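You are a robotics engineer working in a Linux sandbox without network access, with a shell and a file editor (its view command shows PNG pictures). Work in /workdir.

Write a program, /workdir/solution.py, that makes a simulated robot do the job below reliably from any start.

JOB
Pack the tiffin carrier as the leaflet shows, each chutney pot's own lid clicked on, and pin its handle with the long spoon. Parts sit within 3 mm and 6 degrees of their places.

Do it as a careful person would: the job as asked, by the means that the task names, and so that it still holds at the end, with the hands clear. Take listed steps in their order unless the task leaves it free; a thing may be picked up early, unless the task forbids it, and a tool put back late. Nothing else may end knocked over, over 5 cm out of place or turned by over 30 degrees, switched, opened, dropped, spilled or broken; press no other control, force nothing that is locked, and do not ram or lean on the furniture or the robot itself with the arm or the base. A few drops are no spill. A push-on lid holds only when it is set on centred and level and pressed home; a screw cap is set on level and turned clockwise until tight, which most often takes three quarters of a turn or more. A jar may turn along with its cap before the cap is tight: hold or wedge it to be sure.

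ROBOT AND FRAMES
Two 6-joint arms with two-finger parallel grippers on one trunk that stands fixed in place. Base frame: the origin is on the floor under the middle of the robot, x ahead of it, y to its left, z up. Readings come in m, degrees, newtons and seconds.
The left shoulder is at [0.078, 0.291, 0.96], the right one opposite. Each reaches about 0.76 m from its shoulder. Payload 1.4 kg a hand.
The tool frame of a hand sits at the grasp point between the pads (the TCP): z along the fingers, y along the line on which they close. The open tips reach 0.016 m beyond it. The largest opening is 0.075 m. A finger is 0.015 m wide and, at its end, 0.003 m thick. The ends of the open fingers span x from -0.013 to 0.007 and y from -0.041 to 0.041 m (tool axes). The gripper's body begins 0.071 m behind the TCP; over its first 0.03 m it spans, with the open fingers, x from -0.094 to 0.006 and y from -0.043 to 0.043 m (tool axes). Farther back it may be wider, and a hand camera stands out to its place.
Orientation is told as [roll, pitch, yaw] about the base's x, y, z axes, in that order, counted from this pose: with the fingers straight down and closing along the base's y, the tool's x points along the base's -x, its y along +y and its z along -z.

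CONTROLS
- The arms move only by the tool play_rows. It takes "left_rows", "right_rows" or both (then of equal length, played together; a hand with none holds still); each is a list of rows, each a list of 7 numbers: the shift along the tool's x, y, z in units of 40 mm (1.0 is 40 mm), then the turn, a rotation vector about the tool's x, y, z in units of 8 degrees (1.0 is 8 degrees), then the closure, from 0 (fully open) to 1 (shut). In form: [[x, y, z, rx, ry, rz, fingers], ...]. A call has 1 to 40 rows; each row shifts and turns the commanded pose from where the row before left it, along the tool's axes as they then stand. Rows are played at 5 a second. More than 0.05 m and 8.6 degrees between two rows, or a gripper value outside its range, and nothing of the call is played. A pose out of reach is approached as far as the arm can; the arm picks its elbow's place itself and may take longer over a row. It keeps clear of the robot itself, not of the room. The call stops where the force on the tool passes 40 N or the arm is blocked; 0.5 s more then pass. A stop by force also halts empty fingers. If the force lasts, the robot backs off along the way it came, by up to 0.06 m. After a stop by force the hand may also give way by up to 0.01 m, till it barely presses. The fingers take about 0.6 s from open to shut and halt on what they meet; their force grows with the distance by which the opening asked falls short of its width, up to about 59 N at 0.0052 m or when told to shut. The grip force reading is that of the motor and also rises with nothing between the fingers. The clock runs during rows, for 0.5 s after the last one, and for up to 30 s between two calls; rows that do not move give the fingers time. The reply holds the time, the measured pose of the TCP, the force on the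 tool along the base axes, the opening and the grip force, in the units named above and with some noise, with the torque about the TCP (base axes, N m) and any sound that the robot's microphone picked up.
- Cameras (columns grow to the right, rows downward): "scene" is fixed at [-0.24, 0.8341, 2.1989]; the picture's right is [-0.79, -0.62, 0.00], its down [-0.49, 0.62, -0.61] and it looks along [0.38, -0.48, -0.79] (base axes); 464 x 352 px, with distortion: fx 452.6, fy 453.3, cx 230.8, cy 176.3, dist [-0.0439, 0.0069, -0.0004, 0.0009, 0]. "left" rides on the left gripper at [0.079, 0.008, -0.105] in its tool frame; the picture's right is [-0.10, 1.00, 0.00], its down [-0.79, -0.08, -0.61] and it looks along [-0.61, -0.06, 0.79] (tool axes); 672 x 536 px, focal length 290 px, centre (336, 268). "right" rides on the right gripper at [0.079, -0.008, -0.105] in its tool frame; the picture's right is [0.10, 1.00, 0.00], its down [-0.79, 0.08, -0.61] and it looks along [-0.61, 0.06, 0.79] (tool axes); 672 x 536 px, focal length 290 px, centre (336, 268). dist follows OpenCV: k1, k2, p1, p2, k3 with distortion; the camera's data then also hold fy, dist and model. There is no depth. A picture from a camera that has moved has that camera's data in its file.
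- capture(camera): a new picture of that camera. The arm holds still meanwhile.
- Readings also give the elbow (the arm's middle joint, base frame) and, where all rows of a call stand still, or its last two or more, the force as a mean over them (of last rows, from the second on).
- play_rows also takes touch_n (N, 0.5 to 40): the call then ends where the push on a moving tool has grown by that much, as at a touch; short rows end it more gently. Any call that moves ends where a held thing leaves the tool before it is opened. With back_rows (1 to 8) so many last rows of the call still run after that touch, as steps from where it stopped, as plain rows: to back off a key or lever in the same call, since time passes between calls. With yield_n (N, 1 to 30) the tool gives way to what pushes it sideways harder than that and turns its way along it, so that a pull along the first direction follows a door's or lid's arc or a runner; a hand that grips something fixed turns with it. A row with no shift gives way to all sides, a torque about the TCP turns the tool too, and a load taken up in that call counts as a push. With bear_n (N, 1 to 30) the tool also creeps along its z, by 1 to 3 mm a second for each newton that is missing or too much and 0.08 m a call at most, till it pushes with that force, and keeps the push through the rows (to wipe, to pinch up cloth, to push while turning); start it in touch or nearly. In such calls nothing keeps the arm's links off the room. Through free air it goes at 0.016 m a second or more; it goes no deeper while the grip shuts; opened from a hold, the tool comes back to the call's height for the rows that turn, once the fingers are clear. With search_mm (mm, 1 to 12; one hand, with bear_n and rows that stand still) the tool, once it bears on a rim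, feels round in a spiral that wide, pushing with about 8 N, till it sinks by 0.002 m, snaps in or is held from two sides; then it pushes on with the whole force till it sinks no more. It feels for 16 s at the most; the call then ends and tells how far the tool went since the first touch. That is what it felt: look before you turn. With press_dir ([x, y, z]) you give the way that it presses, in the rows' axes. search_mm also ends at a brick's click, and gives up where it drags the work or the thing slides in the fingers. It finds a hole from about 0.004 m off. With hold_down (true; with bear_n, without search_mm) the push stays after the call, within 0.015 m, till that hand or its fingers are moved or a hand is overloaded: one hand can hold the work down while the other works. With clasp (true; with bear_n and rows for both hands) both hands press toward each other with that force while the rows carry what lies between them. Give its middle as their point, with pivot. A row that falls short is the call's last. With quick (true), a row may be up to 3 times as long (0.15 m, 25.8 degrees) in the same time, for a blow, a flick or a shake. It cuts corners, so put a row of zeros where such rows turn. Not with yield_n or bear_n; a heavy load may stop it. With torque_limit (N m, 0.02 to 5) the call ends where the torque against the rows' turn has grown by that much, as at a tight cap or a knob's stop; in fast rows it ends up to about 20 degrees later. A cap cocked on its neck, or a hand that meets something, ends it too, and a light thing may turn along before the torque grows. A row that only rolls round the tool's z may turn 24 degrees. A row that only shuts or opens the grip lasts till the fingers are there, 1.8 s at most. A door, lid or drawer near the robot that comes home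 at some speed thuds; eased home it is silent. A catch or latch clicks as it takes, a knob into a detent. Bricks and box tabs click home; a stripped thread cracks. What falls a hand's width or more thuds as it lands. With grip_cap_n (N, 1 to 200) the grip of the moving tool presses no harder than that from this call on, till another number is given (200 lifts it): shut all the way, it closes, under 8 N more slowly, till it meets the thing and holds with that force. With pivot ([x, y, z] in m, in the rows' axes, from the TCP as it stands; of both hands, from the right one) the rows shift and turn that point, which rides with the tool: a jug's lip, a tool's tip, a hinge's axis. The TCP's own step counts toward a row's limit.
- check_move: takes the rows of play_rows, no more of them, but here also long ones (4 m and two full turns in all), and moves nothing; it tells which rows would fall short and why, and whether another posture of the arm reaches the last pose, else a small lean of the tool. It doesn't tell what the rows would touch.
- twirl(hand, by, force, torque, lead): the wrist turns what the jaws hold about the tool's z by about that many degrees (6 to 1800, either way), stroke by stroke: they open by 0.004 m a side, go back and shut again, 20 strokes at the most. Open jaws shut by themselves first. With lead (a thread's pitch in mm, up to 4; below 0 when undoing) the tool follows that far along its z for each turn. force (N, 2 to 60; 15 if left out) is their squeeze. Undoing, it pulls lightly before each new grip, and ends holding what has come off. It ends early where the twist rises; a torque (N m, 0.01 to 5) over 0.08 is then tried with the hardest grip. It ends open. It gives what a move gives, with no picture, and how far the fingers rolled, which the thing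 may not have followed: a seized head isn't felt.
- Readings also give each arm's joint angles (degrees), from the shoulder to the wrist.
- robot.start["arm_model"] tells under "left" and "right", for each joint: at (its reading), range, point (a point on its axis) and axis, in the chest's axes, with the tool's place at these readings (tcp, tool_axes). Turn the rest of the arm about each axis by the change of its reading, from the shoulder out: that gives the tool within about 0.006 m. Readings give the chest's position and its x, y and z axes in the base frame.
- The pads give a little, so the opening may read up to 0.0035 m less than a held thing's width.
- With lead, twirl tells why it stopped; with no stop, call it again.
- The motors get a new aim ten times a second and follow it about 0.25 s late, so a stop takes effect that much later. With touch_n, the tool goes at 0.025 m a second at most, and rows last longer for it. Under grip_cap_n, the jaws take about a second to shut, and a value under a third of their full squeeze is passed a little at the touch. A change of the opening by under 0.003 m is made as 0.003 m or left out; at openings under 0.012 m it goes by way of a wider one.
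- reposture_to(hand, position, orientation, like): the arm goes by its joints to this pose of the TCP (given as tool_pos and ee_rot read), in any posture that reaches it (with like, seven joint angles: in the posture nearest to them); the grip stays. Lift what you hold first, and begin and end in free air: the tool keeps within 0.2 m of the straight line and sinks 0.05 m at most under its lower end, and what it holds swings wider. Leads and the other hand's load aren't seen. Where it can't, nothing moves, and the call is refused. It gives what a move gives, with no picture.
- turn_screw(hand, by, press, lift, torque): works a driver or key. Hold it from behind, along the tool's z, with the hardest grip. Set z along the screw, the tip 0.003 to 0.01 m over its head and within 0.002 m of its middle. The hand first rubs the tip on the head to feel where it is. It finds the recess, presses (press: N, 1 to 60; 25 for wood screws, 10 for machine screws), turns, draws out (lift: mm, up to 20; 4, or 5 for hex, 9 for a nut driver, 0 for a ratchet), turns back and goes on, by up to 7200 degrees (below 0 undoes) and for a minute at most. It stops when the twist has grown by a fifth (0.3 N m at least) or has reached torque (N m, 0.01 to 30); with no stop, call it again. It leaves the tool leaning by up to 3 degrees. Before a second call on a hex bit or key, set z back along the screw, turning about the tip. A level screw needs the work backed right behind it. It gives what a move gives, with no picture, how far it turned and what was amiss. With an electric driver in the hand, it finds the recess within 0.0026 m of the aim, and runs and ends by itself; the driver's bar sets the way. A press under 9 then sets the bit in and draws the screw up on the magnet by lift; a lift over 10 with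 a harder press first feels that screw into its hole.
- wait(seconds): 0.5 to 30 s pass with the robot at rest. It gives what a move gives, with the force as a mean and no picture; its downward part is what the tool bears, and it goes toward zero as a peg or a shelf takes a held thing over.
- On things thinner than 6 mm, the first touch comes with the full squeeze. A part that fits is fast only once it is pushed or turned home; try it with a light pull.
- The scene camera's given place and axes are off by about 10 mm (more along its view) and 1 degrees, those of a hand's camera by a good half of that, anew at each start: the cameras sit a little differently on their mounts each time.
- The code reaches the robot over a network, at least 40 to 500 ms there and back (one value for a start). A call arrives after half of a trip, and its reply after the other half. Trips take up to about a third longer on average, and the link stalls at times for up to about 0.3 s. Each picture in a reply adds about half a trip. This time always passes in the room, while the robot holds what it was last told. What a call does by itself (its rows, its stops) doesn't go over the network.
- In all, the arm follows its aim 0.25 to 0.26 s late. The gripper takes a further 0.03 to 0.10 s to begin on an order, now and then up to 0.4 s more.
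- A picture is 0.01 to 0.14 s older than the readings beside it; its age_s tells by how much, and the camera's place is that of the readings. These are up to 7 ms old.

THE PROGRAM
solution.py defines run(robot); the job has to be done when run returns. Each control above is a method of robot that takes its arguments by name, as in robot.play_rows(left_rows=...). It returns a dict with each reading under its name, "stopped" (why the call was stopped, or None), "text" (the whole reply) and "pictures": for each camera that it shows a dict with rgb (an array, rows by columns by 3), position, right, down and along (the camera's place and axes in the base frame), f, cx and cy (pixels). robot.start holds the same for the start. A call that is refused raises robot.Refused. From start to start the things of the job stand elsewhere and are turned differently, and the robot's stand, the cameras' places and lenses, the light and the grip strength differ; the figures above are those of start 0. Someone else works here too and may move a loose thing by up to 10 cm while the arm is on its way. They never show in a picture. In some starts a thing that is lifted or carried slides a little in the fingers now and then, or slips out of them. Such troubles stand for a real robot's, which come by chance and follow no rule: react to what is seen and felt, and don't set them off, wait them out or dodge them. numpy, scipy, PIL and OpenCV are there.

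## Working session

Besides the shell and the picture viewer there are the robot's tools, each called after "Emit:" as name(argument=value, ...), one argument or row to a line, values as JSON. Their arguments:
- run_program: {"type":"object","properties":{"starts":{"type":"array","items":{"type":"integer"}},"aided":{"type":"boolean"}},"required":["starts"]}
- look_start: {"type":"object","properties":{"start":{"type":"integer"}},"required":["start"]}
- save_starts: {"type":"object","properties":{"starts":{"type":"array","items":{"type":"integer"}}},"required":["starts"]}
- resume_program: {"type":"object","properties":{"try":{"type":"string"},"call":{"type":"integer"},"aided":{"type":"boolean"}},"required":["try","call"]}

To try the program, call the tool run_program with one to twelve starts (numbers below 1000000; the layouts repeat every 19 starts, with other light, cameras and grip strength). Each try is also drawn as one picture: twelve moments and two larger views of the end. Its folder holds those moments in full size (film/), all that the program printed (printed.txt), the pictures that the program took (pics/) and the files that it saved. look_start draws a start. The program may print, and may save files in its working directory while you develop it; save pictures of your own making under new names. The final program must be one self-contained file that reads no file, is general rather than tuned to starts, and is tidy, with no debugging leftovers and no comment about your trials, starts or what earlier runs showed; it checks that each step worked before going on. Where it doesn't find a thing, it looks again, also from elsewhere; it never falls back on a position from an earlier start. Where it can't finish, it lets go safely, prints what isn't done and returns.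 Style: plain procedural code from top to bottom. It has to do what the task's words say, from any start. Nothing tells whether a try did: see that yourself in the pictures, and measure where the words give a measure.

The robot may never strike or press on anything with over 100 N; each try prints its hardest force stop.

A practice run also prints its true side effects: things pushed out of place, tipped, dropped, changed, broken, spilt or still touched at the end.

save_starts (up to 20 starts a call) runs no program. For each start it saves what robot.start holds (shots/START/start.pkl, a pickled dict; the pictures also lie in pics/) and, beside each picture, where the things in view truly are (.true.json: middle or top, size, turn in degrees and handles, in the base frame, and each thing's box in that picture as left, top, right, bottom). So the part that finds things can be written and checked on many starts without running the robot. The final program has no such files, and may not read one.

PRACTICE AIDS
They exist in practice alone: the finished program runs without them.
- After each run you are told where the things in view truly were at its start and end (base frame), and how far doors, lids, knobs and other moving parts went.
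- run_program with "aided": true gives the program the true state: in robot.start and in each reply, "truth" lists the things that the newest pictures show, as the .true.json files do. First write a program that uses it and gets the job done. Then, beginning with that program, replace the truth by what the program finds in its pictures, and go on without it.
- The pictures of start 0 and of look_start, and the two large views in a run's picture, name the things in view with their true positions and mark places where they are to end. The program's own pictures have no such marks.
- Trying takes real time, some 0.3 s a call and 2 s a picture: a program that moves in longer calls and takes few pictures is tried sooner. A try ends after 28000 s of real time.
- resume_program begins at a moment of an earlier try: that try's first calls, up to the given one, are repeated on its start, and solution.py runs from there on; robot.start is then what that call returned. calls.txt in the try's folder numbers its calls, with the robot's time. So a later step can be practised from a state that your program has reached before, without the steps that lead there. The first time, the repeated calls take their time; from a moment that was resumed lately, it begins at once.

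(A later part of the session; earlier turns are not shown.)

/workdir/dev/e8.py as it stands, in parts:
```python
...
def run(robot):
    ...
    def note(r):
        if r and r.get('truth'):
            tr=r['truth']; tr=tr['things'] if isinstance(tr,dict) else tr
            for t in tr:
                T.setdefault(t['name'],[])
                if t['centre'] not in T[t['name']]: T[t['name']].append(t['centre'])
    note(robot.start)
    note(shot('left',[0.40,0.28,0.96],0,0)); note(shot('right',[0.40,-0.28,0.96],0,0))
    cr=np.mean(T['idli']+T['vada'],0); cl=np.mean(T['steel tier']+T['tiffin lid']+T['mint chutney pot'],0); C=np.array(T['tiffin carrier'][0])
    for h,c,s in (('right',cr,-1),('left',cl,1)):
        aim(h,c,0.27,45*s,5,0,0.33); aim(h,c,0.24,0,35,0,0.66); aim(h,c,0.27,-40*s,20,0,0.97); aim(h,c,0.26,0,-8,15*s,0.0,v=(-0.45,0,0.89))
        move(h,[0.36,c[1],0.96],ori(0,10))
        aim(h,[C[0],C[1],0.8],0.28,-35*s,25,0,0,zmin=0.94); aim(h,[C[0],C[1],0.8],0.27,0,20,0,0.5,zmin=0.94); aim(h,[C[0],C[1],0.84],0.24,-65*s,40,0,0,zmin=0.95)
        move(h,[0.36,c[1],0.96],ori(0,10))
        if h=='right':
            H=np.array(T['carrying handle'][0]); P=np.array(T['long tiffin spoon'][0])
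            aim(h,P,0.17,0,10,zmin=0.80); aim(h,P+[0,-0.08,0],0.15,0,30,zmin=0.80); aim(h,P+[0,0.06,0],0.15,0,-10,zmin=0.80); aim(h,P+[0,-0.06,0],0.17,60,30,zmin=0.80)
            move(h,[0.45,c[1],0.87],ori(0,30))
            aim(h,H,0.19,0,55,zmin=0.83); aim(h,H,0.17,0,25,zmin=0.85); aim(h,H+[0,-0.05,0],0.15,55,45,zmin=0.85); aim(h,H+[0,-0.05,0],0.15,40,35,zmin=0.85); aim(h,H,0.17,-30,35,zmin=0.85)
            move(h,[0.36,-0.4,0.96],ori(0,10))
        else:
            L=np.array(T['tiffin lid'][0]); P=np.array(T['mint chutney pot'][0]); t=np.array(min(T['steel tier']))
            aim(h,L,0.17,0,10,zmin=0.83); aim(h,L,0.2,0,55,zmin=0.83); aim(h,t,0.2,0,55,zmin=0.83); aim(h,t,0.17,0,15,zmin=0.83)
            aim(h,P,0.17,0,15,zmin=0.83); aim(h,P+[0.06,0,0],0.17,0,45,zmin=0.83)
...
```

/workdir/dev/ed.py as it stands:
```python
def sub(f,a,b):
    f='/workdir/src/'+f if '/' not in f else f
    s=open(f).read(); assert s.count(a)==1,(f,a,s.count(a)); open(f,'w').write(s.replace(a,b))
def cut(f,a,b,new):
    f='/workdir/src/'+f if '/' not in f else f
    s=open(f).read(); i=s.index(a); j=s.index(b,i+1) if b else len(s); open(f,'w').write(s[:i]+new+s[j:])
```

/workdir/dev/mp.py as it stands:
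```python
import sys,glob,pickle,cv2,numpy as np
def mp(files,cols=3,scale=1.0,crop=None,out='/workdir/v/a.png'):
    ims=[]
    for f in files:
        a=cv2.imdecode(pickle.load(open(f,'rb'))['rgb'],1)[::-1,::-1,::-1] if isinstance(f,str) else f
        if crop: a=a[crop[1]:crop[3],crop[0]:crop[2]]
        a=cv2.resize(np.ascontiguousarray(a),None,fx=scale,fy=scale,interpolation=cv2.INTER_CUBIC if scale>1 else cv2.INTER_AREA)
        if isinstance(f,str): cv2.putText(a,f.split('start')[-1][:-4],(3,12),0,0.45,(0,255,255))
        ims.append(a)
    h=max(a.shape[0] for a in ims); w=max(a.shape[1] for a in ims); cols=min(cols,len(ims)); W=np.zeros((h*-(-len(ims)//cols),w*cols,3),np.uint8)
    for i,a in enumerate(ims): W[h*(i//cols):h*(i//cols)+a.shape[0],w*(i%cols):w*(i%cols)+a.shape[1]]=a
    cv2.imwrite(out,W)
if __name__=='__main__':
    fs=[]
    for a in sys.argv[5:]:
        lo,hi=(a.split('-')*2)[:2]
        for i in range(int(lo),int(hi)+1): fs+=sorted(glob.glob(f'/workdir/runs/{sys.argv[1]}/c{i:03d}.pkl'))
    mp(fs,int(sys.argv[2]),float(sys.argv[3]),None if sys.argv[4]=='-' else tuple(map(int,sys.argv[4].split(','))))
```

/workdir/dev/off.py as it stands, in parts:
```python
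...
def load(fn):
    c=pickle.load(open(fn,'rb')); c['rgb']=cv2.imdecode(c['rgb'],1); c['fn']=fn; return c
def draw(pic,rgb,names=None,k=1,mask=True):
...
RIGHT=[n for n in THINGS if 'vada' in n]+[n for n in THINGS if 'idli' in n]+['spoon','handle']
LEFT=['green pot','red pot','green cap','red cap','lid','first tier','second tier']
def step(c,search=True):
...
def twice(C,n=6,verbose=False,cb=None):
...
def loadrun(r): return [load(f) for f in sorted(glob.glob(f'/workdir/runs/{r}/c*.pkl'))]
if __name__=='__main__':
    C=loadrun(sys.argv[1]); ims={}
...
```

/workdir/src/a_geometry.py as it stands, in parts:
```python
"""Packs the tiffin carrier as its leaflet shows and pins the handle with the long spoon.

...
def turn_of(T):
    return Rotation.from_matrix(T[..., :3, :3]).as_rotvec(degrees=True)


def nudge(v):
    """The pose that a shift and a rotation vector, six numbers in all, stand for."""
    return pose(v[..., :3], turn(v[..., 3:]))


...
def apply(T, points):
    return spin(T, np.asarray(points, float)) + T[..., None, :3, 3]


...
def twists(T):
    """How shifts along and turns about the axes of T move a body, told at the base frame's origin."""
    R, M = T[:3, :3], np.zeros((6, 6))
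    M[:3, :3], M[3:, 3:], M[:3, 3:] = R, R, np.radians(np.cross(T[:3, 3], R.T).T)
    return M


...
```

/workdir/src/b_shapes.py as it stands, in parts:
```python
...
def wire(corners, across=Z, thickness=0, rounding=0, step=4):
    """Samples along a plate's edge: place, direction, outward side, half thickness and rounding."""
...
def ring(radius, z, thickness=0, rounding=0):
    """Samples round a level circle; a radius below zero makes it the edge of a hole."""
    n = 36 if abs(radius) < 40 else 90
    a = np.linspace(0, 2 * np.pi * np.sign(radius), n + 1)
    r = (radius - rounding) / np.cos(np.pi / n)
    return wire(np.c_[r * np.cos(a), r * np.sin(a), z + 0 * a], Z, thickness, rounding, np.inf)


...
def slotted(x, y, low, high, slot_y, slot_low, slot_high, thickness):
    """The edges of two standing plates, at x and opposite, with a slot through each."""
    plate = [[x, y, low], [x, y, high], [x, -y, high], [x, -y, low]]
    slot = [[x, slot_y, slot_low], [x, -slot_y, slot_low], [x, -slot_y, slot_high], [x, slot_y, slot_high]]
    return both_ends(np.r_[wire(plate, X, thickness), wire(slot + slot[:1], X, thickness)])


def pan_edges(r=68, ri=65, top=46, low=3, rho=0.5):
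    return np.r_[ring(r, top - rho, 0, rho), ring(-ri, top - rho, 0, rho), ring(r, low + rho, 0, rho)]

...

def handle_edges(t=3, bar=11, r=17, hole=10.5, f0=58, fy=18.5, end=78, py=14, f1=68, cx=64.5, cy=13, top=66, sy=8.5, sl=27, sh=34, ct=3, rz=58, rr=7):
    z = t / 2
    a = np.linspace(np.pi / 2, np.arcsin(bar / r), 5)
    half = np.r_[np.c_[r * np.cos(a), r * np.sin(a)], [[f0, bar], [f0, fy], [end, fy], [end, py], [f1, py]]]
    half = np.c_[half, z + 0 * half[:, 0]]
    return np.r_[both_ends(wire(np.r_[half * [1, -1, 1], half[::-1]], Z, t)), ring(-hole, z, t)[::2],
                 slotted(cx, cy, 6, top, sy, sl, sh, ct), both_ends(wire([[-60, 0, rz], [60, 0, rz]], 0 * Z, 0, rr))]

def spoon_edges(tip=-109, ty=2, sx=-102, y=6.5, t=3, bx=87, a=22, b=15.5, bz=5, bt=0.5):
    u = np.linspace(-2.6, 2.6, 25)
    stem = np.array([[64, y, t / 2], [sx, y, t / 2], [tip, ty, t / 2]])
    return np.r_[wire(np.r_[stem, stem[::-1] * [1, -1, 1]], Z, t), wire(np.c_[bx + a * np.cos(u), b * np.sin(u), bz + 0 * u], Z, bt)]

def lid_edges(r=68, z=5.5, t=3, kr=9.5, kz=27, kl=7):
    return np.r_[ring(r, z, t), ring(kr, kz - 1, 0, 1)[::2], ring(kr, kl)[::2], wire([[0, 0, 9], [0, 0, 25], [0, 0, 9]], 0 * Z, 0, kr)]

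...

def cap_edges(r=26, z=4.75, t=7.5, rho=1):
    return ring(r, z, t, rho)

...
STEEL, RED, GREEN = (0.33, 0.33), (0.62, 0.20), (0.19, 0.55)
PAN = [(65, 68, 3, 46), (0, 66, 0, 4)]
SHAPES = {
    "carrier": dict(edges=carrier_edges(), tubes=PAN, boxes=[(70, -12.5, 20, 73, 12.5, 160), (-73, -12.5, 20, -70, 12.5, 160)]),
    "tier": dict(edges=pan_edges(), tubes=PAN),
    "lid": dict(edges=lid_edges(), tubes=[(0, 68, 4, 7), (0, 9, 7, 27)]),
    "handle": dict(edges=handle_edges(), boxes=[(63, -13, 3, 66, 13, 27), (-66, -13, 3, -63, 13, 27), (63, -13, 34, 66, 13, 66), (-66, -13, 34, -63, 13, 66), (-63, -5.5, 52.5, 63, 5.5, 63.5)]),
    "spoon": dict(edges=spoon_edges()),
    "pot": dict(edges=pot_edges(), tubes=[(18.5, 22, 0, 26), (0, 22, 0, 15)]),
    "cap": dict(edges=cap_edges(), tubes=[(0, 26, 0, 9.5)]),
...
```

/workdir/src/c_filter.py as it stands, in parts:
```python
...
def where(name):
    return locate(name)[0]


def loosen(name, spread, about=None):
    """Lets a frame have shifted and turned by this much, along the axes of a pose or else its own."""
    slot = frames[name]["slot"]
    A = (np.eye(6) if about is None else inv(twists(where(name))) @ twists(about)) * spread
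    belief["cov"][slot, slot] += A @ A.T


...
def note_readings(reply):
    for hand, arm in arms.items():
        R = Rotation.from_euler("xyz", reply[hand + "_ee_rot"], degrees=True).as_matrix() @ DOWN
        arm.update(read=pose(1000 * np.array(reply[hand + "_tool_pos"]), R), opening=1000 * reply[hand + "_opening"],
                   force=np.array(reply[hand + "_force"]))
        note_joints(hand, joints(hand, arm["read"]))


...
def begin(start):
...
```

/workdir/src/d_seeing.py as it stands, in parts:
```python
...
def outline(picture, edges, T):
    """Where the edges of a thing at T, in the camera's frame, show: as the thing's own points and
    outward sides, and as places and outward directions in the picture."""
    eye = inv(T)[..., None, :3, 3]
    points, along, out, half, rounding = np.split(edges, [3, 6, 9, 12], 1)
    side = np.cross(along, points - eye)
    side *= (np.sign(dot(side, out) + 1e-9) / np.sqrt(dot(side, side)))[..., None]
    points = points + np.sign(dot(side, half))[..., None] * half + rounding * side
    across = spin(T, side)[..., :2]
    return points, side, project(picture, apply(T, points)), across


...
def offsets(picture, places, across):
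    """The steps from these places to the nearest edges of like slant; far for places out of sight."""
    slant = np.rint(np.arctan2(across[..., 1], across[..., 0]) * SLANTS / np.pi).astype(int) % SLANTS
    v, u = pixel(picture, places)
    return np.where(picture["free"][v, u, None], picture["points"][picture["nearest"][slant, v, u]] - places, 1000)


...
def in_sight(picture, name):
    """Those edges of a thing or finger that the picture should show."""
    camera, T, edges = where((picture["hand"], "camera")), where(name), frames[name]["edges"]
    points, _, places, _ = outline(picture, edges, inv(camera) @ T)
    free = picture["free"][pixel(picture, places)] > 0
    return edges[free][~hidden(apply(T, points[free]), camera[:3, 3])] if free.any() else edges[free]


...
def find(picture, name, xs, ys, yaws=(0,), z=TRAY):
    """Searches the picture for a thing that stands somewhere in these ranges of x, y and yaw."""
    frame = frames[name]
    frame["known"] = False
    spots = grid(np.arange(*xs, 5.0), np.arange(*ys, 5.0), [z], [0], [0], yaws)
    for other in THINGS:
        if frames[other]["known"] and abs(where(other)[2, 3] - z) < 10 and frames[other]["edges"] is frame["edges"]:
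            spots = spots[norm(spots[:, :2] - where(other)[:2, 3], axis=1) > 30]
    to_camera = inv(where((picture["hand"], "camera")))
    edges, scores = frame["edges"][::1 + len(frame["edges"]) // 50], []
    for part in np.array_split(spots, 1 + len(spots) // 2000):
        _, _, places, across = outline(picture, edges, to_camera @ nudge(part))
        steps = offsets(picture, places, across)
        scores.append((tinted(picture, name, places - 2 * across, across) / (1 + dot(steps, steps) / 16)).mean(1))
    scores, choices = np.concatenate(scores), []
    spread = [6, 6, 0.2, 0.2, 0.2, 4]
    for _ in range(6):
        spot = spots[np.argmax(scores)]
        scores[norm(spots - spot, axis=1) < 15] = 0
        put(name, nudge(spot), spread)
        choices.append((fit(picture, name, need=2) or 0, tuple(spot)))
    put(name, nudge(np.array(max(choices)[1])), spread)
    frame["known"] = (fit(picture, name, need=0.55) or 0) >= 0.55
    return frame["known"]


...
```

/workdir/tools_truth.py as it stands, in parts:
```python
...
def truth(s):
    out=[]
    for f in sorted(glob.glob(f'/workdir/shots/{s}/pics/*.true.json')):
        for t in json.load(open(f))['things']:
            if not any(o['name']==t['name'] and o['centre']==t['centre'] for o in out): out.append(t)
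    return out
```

View /workdir/v/a.png

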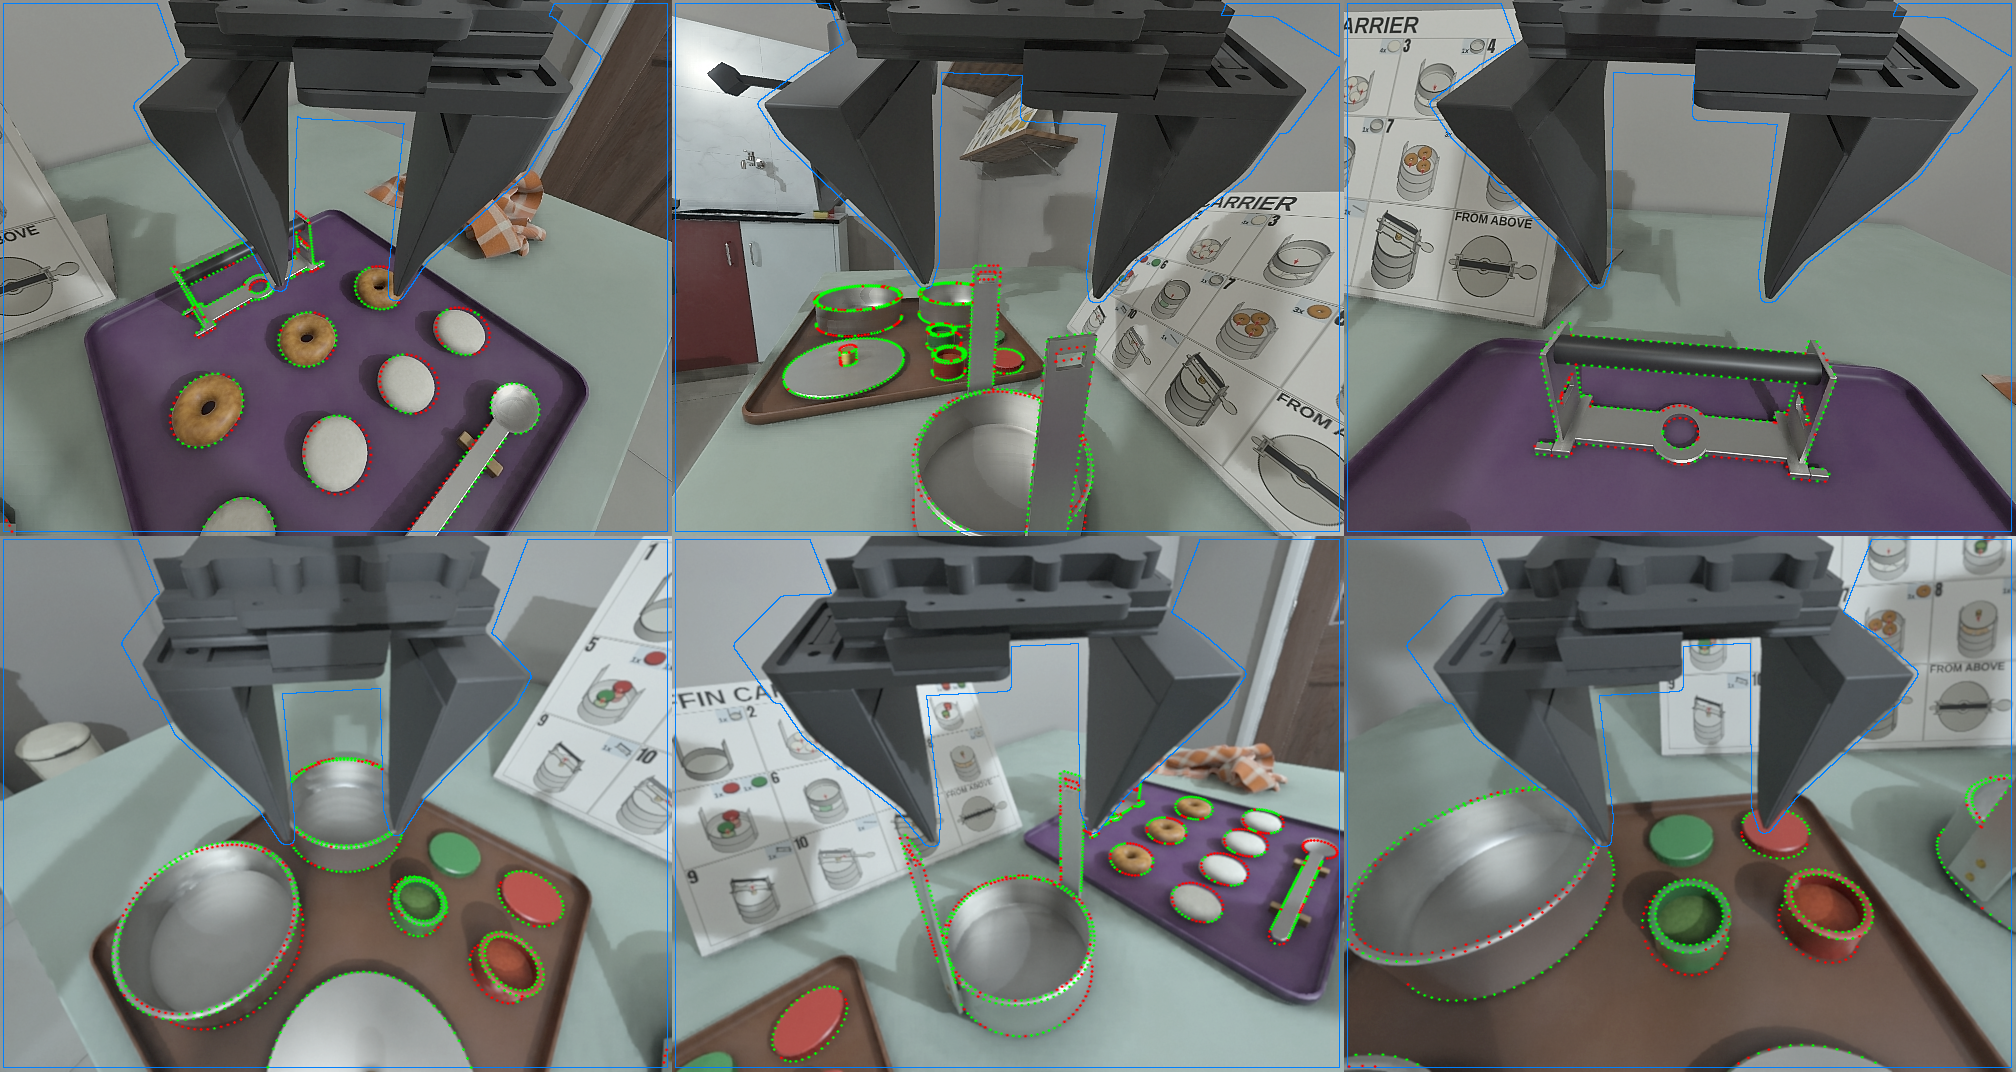

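```bash
cd /workdir/dev; cat > shapefit.py <<'EOF'
from off import *
import inspect,os,json
sys.path.insert(0,'/workdir'); from tools_truth import truth
FN=dict(carrier=carrier_edges,tier=pan_edges,lid=lid_edges,handle=handle_edges,spoon=spoon_edges,pot=pot_edges,cap=cap_edges,idli=idli_edges,vada=vada_edges)
PAR={k:{n:float(p.default) for n,p in inspect.signature(f).parameters.items()} for k,f in FN.items()}
if os.path.exists('par.json'):
    for k,v in json.load(open('par.json')).items(): PAR[k].update({a:b for a,b in v.items() if a in PAR[k]})
for a in sys.argv[2:]:
    k,n,v=a.split(':'); PAR[k][n]=float(v)
def setshapes():
    for k in FN: SHAPES[k]['edges']=FN[k](**PAR[k])
NM={'tiffin carrier':['carrier'],'tiffin lid':['lid'],'carrying handle':['handle'],'long tiffin spoon':['spoon'],'mint chutney pot':['green pot'],'tomato chutney pot':['red pot'],'green pot lid':['green cap'],'steel tier':['first tier','second tier'],'idli':[n for n in THINGS if 'idli' in n],'vada':[n for n in THINGS if 'vada' in n]}
def truths(s):
    out={}
    for t in truth(s):
        n=next(n for n in NM[t['name']] if n not in out); out[n]=np.r_[np.array(t['centre'][:2])*1000,TABLE if n=='carrier' else TRAY,0,0,t['yaw']]
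    out['red cap']=out['red pot']+out['green cap']-out['green pot']; return out
if __name__=='__main__':
  for it in range(int(sys.argv[1])):
    setshapes(); keys=[(k,n) for k in PAR for n in PAR[k]]; NP=len(keys); dE={}
    for k,n in keys: e=FN[k](**{**PAR[k],n:PAR[k][n]+1e-4}); dE[k,n]=e
    HP=np.zeros((NP,NP)); bP=np.zeros(NP); sh={k:[] for k in FN}; CAMS=[]
    for s in (0,2,7,9,13,15):
        C=loadrun(f'010_start{s}'); begin(C[0]['read']); TR=truths(s); names=list(TR)
        for n,v in TR.items(): put(n,nudge(v),[.4,.4,.1,.05,.05,.3])
        N=NP+6*len(names)+6*len(C); H=np.zeros((N,N)); b=np.zeros(N)
        for ci,c in enumerate(C):
            note_readings(c['read']); h=c['hand']; loosen(h,[2,2,2,.6,.6,.6]); pic,D=step(c,False)
            for _ in range(2):
                loosen(h,[2,2,2,.6,.6,.6])
                for n in sorted(names,key=lambda n:not('idli' in n or 'vada' in n or n=='lid' or 'cap' in n)): fit(pic,n)
            cam=where((h,'camera')); CAMS.append((c['fn'],cam,{n:where(n) for n in names}))
            for ni,n in enumerate(names):
                k=n.split()[-1]; E=frames[n]['edges']; vis=in_sight(pic,n); T=where(n); R=inv(cam)@T
                if len(vis)<12 or norm(R[:3,3])>420: continue
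                idx=np.flatnonzero((E[:,None]==vis[None]).all(2).any(1)); p,side,u,ac=outline(pic,E[idx],R); st=offsets(pic,u,ac); L=norm(ac,axis=1); miss=dot(st,ac)/L
                w=1/(1+(0.8*miss**2+0.2*dot(st,st))/1.8**2)**2; sh[k].append(w.mean())
                if w.mean()<0.4: continue
                sl=np.c_[side,np.radians(np.cross(p,side))]*(pic['f']/apply(R,p)[:,2]/L)[:,None]
                cols=[i for i,kk in enumerate(keys) if kk[0]==k]; Jp=np.array([dot(outline(pic,dE[keys[i]][idx],R)[2]-u,ac)/L/1e-4 for i in cols]).T.clip(-10,10)
                off=inv(nudge(TR[n]))@T; miss=miss+sl@np.r_[off[:3,3],turn_of(off)]
                J=np.c_[Jp,sl,-sl@inv(twists(T))@twists(cam)]; ii=np.r_[cols,NP+6*ni+np.arange(6),NP+6*len(names)+6*ci+np.arange(6)]
                H[np.ix_(ii,ii)]+=J.T*w@J; b[ii]+=J.T@(w*miss)
        H[NP:,NP:]+=np.diag(np.r_[np.tile(4/np.array([.4,.4,.01,.01,.01,.3])**2,len(names)),np.full(6*len(C),1.)])
        K=H[:NP,NP:]@inv(H[NP:,NP:]); HP+=H[:NP,:NP]-K@H[NP:,:NP]; bP+=b[:NP]-K@b[NP:]
    d=np.linalg.solve(HP+10*np.eye(NP),bP)*1.5
    for (k,n),v in zip(keys,d): PAR[k][n]=round(max(PAR[k][n]+v,0) if n in('rho','t','bt') else PAR[k][n]+v,2)
    print(it,'step',abs(d).max().round(2),{k:round(float(np.mean(v)),2) for k,v in sh.items()}); json.dump(PAR,open('par.json','w')); pickle.dump(CAMS,open('cams.pkl','wb'))
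  for k in PAR: print(k,' '.join(f'{n}={v}' for n,v in PAR[k].items()))
EOF
time python3 shapefit.py 4 carrier:sl:157 carrier:sh:166 carrier:ri:64.5 tier:ri:64.5 handle:hole:10 handle:r:16
```

```text
Traceback (most recent call last):
  File "/workdir/dev/shapefit.py", line 40, in <module>
    cols=[i for i,kk in enumerate(keys) if kk[0]==k]; Jp=np.array([dot(outline(pic,dE[keys[i]][idx],R)[2]-u,ac)/L/1e-4 for i in cols]).T.clip(-10,10)
                                                                                   ~~~~~~~~~~~^^^^^
IndexError: index 111 is out of bounds for axis 0 with size 111

real	0m3.230s
user	0m2.065s
sys	0m0.173s
```

```bash
cd /workdir/dev; python3 - <<'EOF'
from ed import *
sub('./shapefit.py',"for k,n in keys: e=FN[k](**{**PAR[k],n:PAR[k][n]+1e-4}); dE[k,n]=e","""for k,n in keys:
        e=FN[k](**{**PAR[k],n:PAR[k][n]+1e-4}); E=SHAPES[k]['edges']
        if len(e)!=len(E): e=FN[k](**{**PAR[k],n:PAR[k][n]-1e-4}); e=2*E-e if len(e)==len(E) else E
        dE[k,n]=e""")
EOF
time python3 shapefit.py 8 carrier:sl:157 carrier:sh:166 carrier:ri:64.5 tier:ri:64.5 handle:hole:10 handle:r:16
```

```text
0 step 1.75 {'carrier': 0.66, 'tier': 0.65, 'lid': 0.76, 'handle': 0.6, 'spoon': 0.39, 'pot': 0.73, 'cap': 0.84, 'idli': 0.74, 'vada': 0.71}
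1 step 1.66 {'carrier': 0.65, 'tier': 0.68, 'lid': 0.8, 'handle': 0.62, 'spoon': 0.45, 'pot': 0.85, 'cap': 0.92, 'idli': 0.73, 'vada': 0.68}
2 step 3.11 {'carrier': 0.69, 'tier': 0.71, 'lid': 0.83, 'handle': 0.72, 'spoon': 0.5, 'pot': 0.87, 'cap': 0.86, 'idli': 0.77, 'vada': 0.72}
3 step 3.05 {'carrier': 0.7, 'tier': 0.76, 'lid': 0.85, 'handle': 0.75, 'spoon': 0.61, 'pot': 0.86, 'cap': 0.89, 'idli': 0.82, 'vada': 0.72}
4 step 1.37 {'carrier': 0.71, 'tier': 0.76, 'lid': 0.85, 'handle': 0.78, 'spoon': 0.71, 'pot': 0.9, 'cap': 0.89, 'idli': 0.84, 'vada': 0.82}
5 step 1.14 {'carrier': 0.72, 'tier': 0.76, 'lid': 0.85, 'handle': 0.8, 'spoon': 0.71, 'pot': 0.82, 'cap': 0.89, 'idli': 0.84, 'vada': 0.84}
6 step 0.62 {'carrier': 0.71, 'tier': 0.76, 'lid': 0.85, 'handle': 0.81, 'spoon': 0.72, 'pot': 0.89, 'cap': 0.89, 'idli': 0.84, 'vada': 0.84}
7 step 0.52 {'carrier': 0.7, 'tier': 0.75, 'lid': 0.85, 'handle': 0.81, 'spoon': 0.71, 'pot': 0.87, 'cap': 0.89, 'idli': 0.84, 'vada': 0.84}
carrier r=67.78 ri=64.74 top=41.71 low=1.08 rho=0 x=71.54 y=12.88 high=170.25 sy=7.9 sl=154.29 sh=162.4 t=2.73
tier r=67.95 ri=64.44 top=42.62 low=4.23 rho=0
lid r=67.41 z=5.28 t=3.93 kr=9.8 kz=24.47 kl=7.48
handle t=0.74 bar=10.95 r=18.02 hole=10.61 f0=58.36 fy=18.4 end=77.9 py=14.31 f1=68.6 cx=65.56 cy=12.88 top=62.92 sy=7.91 sl=22.45 sh=28.96 ct=3.04 rz=53.59 rr=5.83
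spoon tip=-108.6 ty=2.68 sx=-103.02 y=5.56 t=10.66 bx=87.39 a=22.03 b=15.72 bz=10.37 bt=0
pot r=22.16 ri=18.22 top=22.75 rb=20.97 rho=0
cap r=25.01 z=1.79 t=9.15 rho=0
idli r=22.95 z=7.38 rho=10.33
vada r=26.02 z=7.71 rho=9.73
real	8m57.572s
user	8m25.547s
sys	0m3.324s
```

```bash
cd /workdir/dev; python3 - <<'EOF'
from ed import *
sub('b_shapes.py','''b=15.5, bz=5, bt=0.5):''','''b=15.5, bz=5, bt=0.5, z=8.5):''')
sub('b_shapes.py','''[[64, y, t / 2], [sx, y, t / 2], [tip, ty, t / 2]]''','''[[64, y, z], [sx, y, z], [tip, ty, z]]''')
sub('./shapefit.py',"d=np.linalg.solve(HP+10*np.eye(NP),bP)*1.5","d=np.linalg.solve(HP+np.diag([1e7 if k in (('carrier','high'),('lid','kz'),('handle','top')) else 10 for k in keys]),bP)*1.3")
import json
P=dict(carrier=dict(r=68,ri=64.5,top=44.5,low=3,rho=.3,x=71.5,y=13,high=173,sy=8,sl=157,sh=165,t=3),tier=dict(r=68,ri=64.5,top=45.5,low=6,rho=.3),lid=dict(r=67.6,z=8,t=3.9,kr=9.8,kz=27,kl=10),
handle=dict(t=3,bar=11,r=18,hole=10.8,f0=58.4,fy=18.4,end=78,py=14.3,f1=68.6,cx=65.5,cy=13,top=65.8,sy=8,sl=25,sh=32,ct=3,rz=56.3,rr=6),spoon=dict(tip=-109,ty=2.7,sx=-103,y=6.5,t=3,bx=87.4,a=22,b=15.6,bz=13,bt=.3,z=8.5),
pot=dict(r=22,ri=18.2,top=25.6,rb=22,rho=.3),cap=dict(r=25.5,z=4.7,t=8.5,rho=.3),idli=dict(r=23,z=10,rho=10.3),vada=dict(r=26,z=10.3,rho=9.8))
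json.dump(P,open('par.json','w'))
sub('b_shapes.py','PAN = [(65, 68, 3, 46), (0, 66, 0, 4)]','PAN = [(64.5, 68, 6, 45), (0, 64, 0, 4)]')
sub('b_shapes.py','(0, 68, 4, 7), (0, 9, 7, 27)','(0, 67.5, 6, 10), (0, 9.5, 7, 27)')
s=open('/workdir/src/b_shapes.py').read().replace('12.5, 160)','12.5, 157)').replace('(63, -13, 3, 66, 13, 27), (-66, -13, 3, -63, 13, 27), (63, -13, 34, 66, 13, 66), (-66, -13, 34, -63, 13, 66), (-63, -5.5, 52.5, 63, 5.5, 63.5)','(64, -13, 3, 67, 13, 25), (-67, -13, 3, -64, 13, 25), (64, -13, 32, 67, 13, 66), (-67, -13, 32, -64, 13, 66), (-64, -4.7, 51.6, 64, 4.7, 61)'); open('/workdir/src/b_shapes.py','w').write(s)
EOF
time python3 shapefit.py 5
```

```text
0 step 2.72 {'carrier': 0.68, 'tier': 0.73, 'lid': 0.84, 'handle': 0.64, 'spoon': 0.54, 'pot': 0.74, 'cap': 0.9, 'idli': 0.79, 'vada': 0.86}
1 step 1.82 {'carrier': 0.7, 'tier': 0.73, 'lid': 0.85, 'handle': 0.66, 'spoon': 0.83, 'pot': 0.79, 'cap': 0.93, 'idli': 0.85, 'vada': 0.86}
2 step 1.39 {'carrier': 0.71, 'tier': 0.73, 'lid': 0.84, 'handle': 0.68, 'spoon': 0.91, 'pot': 0.86, 'cap': 0.92, 'idli': 0.92, 'vada': 0.86}
3 step 0.45 {'carrier': 0.7, 'tier': 0.73, 'lid': 0.85, 'handle': 0.71, 'spoon': 0.91, 'pot': 0.86, 'cap': 0.93, 'idli': 0.92, 'vada': 0.86}
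4 step 0.26 {'carrier': 0.71, 'tier': 0.73, 'lid': 0.85, 'handle': 0.74, 'spoon': 0.91, 'pot': 0.86, 'cap': 0.92, 'idli': 0.92, 'vada': 0.86}
carrier r=67.71 ri=64.77 top=45.47 low=3.17 rho=0.41 x=71.57 y=12.94 high=173.0 sy=7.89 sl=156.76 sh=164.96 t=2.63
tier r=68.01 ri=64.51 top=45.66 low=6.38 rho=0.06
lid r=67.5 z=7.52 t=4.05 kr=9.78 kz=27.0 kl=9.73
handle t=3.56 bar=9.94 r=17.06 hole=11.08 f0=59.04 fy=17.47 end=77.49 py=15.29 f1=68.49 cx=65.62 cy=13.08 top=65.8 sy=7.88 sl=22.82 sh=30.98 ct=2.76 rz=57.34 rr=7.14
spoon tip=-108.71 ty=2.8 sx=-102.98 y=5.86 t=2.82 bx=87.29 a=21.97 b=15.72 bz=13.65 bt=0 z=12.07
pot r=22.15 ri=18.24 top=26.06 rb=19.07 rho=0.42
cap r=25.24 z=4.98 t=8.73 rho=0.38
idli r=23.05 z=9.65 rho=7.55
vada r=26.01 z=9.9 rho=9.59
real	5m56.024s
user	5m33.904s
sys	0m2.363s
```

```bash
cd /workdir/dev; cat > ov.py <<'EOF'
import sys; A=sys.argv[1:]; sys.argv=sys.argv[:1]
from shapefit import *
setshapes(); ims=[]
def crop(pic,c,n,size=600):
    e=frames[n]['edges']; u=outline(pic,e,inv(where((c['hand'],'camera')))@where(n))[2].clip(0,[671,535]); lo=(u.min(0)-8).clip(0); hi=u.max(0)+8; k=size/max(hi-lo)
    a=draw(pic,c['rgb'],[n],k,False)[::-1,::-1]; return a[int(lo[1]*k):int(hi[1]*k),int(lo[0]*k):int(hi[0]*k)][::-1,::-1]
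if __name__=='__main__':
  for a in A:
    s,*want=a.split(','); want=[w.split(':') for w in want]
    twice(loadrun(f'010_start{s}'),cb=lambda c,pic,D:[ims.append(crop(pic,c,n.replace('_',' '))) for i,n in want if int(i)==int(c['fn'][-7:-4])])
  mp(ims,3)
EOF
python3 - <<'EOF'
from ed import *
sub('d_seeing.py',''' < 10 and frames[other]["edges"] is frame["edges"]:''',''' < 10:''')
EOF
python3 ov.py 2,6:carrier,14:handle,13:handle 0,27:green_pot,27:red_cap,24:first_tier,25:first_tier,23:lid,20:carrier
```

```text
(no output)
```

View /workdir/v/a.png

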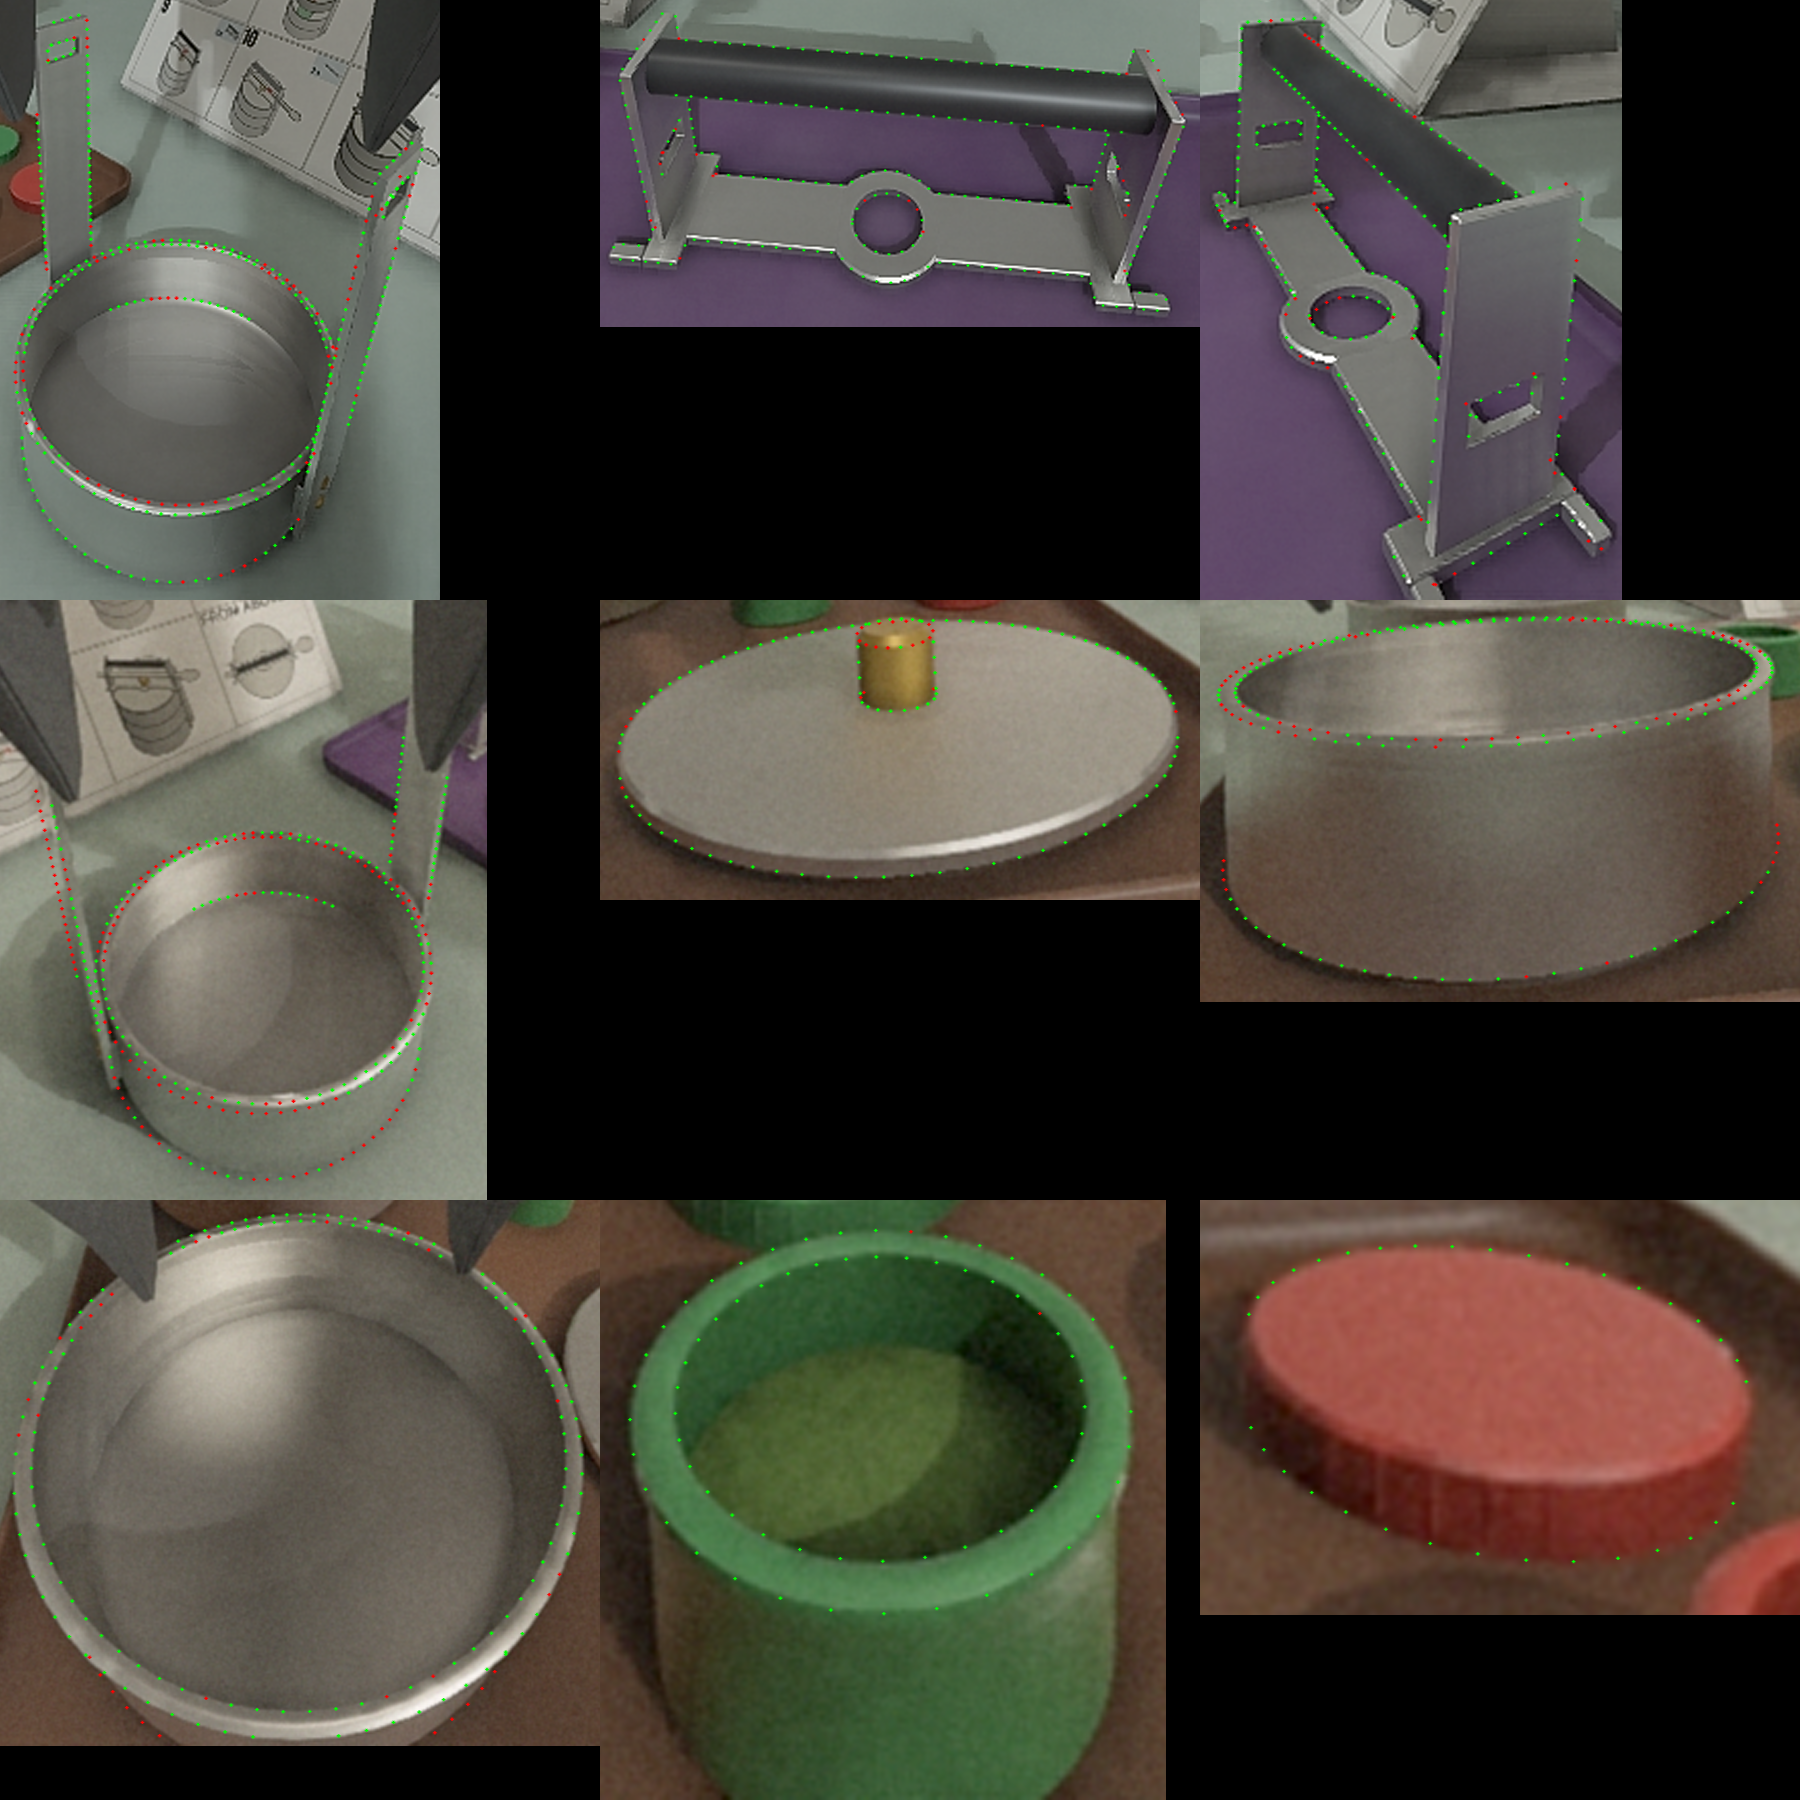

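```bash
cd /workdir/dev; python3 - <<'EOF'
from ed import *
import json
cut('b_shapes.py','def pan_edges','def handle_edges','''def flanks(a, b, radius):
    """The two sides of a cylinder whose axis runs from a to b."""
    return wire([a, b, a], 0 * Z, 0, radius)


def pan_edges(r=68, ri=65, top=46, low=3, rho=0.5, rw=67.3, rf=61, zf=3):
    return np.r_[ring(r, top - rho, 0, rho), ring(-ri, top - rho, 0, rho), ring(rw, low), ring(-rf, zf)[::2], flanks(10 * Z, 40 * Z, rw)]

def carrier_edges(r=68, ri=65, top=46, low=3, rho=0.5, rw=67.3, rf=64, zf=3, x=71.5, y=12.5, high=173, sy=8.5, sl=160, sh=168, t=3):
    return np.r_[pan_edges(r, ri, top, low, rho, rw, rf, zf), slotted(x, y, 48, high, sy, sl, sh, t)]

''')
cut('b_shapes.py','def lid_edges','def cap_edges','''def lid_edges(r=68, z=5.5, t=3, kr=9.5, kz=27, kl=7, rho=2):
    return np.r_[ring(r, z, t), ring(kr, kz - rho, 0, rho)[::2], ring(kr, kl)[::2], flanks(11 * Z, 24 * Z, kr)]

def pot_edges(r=22, ri=18.5, top=26, rb=22, rho=1, zb=1):
    return np.r_[ring(r, top - rho, 0, rho), ring(-ri, top - rho, 0, rho), ring(rb, zb, 0, zb), flanks(4 * Z, 24 * Z, rb)]

''')
sub('b_shapes.py','PAN = [(64.5, 68, 6, 45), (0, 64, 0, 4)]','PAN = [(64.5, 67, 6, 45), (0, 66.5, -3, 2)]')
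sub('b_shapes.py','(18.5, 22, 0, 26), (0, 22, 0, 15)','(18.5, 21.5, 4, 26), (0, 19, 0, 15)')
sub('d_seeing.py','''    side = np.cross(along, points - eye)
    side *= (np.sign(dot(side, out) + 1e-9) / np.sqrt(dot(side, side)))[..., None]
''','''    side = np.cross(along, points - eye)
    distance = np.sqrt(dot(side, side))[..., None] + 1e-9
    lean = np.minimum(rounding / distance, 1)
    side = (side * np.sign(dot(side, out) + 1e-9)[..., None] * np.sqrt(1 - lean**2) + lean * np.cross(along, side)) / distance
''')
s=open('/workdir/src/b_shapes.py').read().replace('13, 25)','13, 21)'); open('/workdir/src/b_shapes.py','w').write(s)
P=json.load(open('par.json')); P['pot'].update(rb=21.7,zb=2); P['handle'].update(t=4.5,hole=11.5,r=17,sl=24,sh=31,end=78); json.dump(P,open('par.json','w'))
EOF
time python3 shapefit.py 6
```

```text
0 step 1.12 {'carrier': 0.66, 'tier': 0.71, 'lid': 0.84, 'handle': 0.7, 'spoon': 0.91, 'pot': 0.76, 'cap': 0.93, 'idli': 0.92, 'vada': 0.86}
1 step 0.62 {'carrier': 0.67, 'tier': 0.72, 'lid': 0.85, 'handle': 0.73, 'spoon': 0.91, 'pot': 0.83, 'cap': 0.92, 'idli': 0.92, 'vada': 0.86}
2 step 0.95 {'carrier': 0.66, 'tier': 0.72, 'lid': 0.85, 'handle': 0.73, 'spoon': 0.91, 'pot': 0.84, 'cap': 0.92, 'idli': 0.92, 'vada': 0.86}
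3 step 0.78 {'carrier': 0.68, 'tier': 0.72, 'lid': 0.85, 'handle': 0.73, 'spoon': 0.91, 'pot': 0.84, 'cap': 0.92, 'idli': 0.92, 'vada': 0.86}
4 step 0.38 {'carrier': 0.69, 'tier': 0.72, 'lid': 0.85, 'handle': 0.73, 'spoon': 0.91, 'pot': 0.85, 'cap': 0.92, 'idli': 0.92, 'vada': 0.86}
5 step 0.22 {'carrier': 0.69, 'tier': 0.71, 'lid': 0.84, 'handle': 0.73, 'spoon': 0.91, 'pot': 0.84, 'cap': 0.92, 'idli': 0.92, 'vada': 0.86}
carrier r=68.02 ri=64.68 top=44.86 low=2.9 rho=0 rw=67.34 rf=67.19 zf=2.51 x=71.56 y=12.97 high=173.0 sy=7.9 sl=156.61 sh=164.78 t=2.6
tier r=68.22 ri=64.53 top=44.95 low=4.95 rho=0 rw=67.12 rf=61.78 zf=3.35
lid r=67.6 z=6.97 t=3.68 kr=9.7 kz=27.0 kl=9.28 rho=2.08
handle t=3.76 bar=9.88 r=17.0 hole=11.12 f0=59.08 fy=17.41 end=77.42 py=15.36 f1=68.41 cx=65.6 cy=13.09 top=65.8 sy=7.89 sl=22.78 sh=31.09 ct=2.76 rz=57.46 rr=7.14
spoon tip=-108.69 ty=2.8 sx=-102.99 y=5.86 t=2.84 bx=87.28 a=21.96 b=15.72 bz=13.52 bt=0 z=11.93
pot r=22.15 ri=18.24 top=25.67 rb=21.13 rho=0.41 zb=3.35
cap r=25.21 z=4.69 t=8.87 rho=0.31
idli r=23.04 z=9.61 rho=7.62
vada r=26.01 z=9.95 rho=9.59
real	7m35.472s
user	7m5.301s
sys	0m2.485s
```

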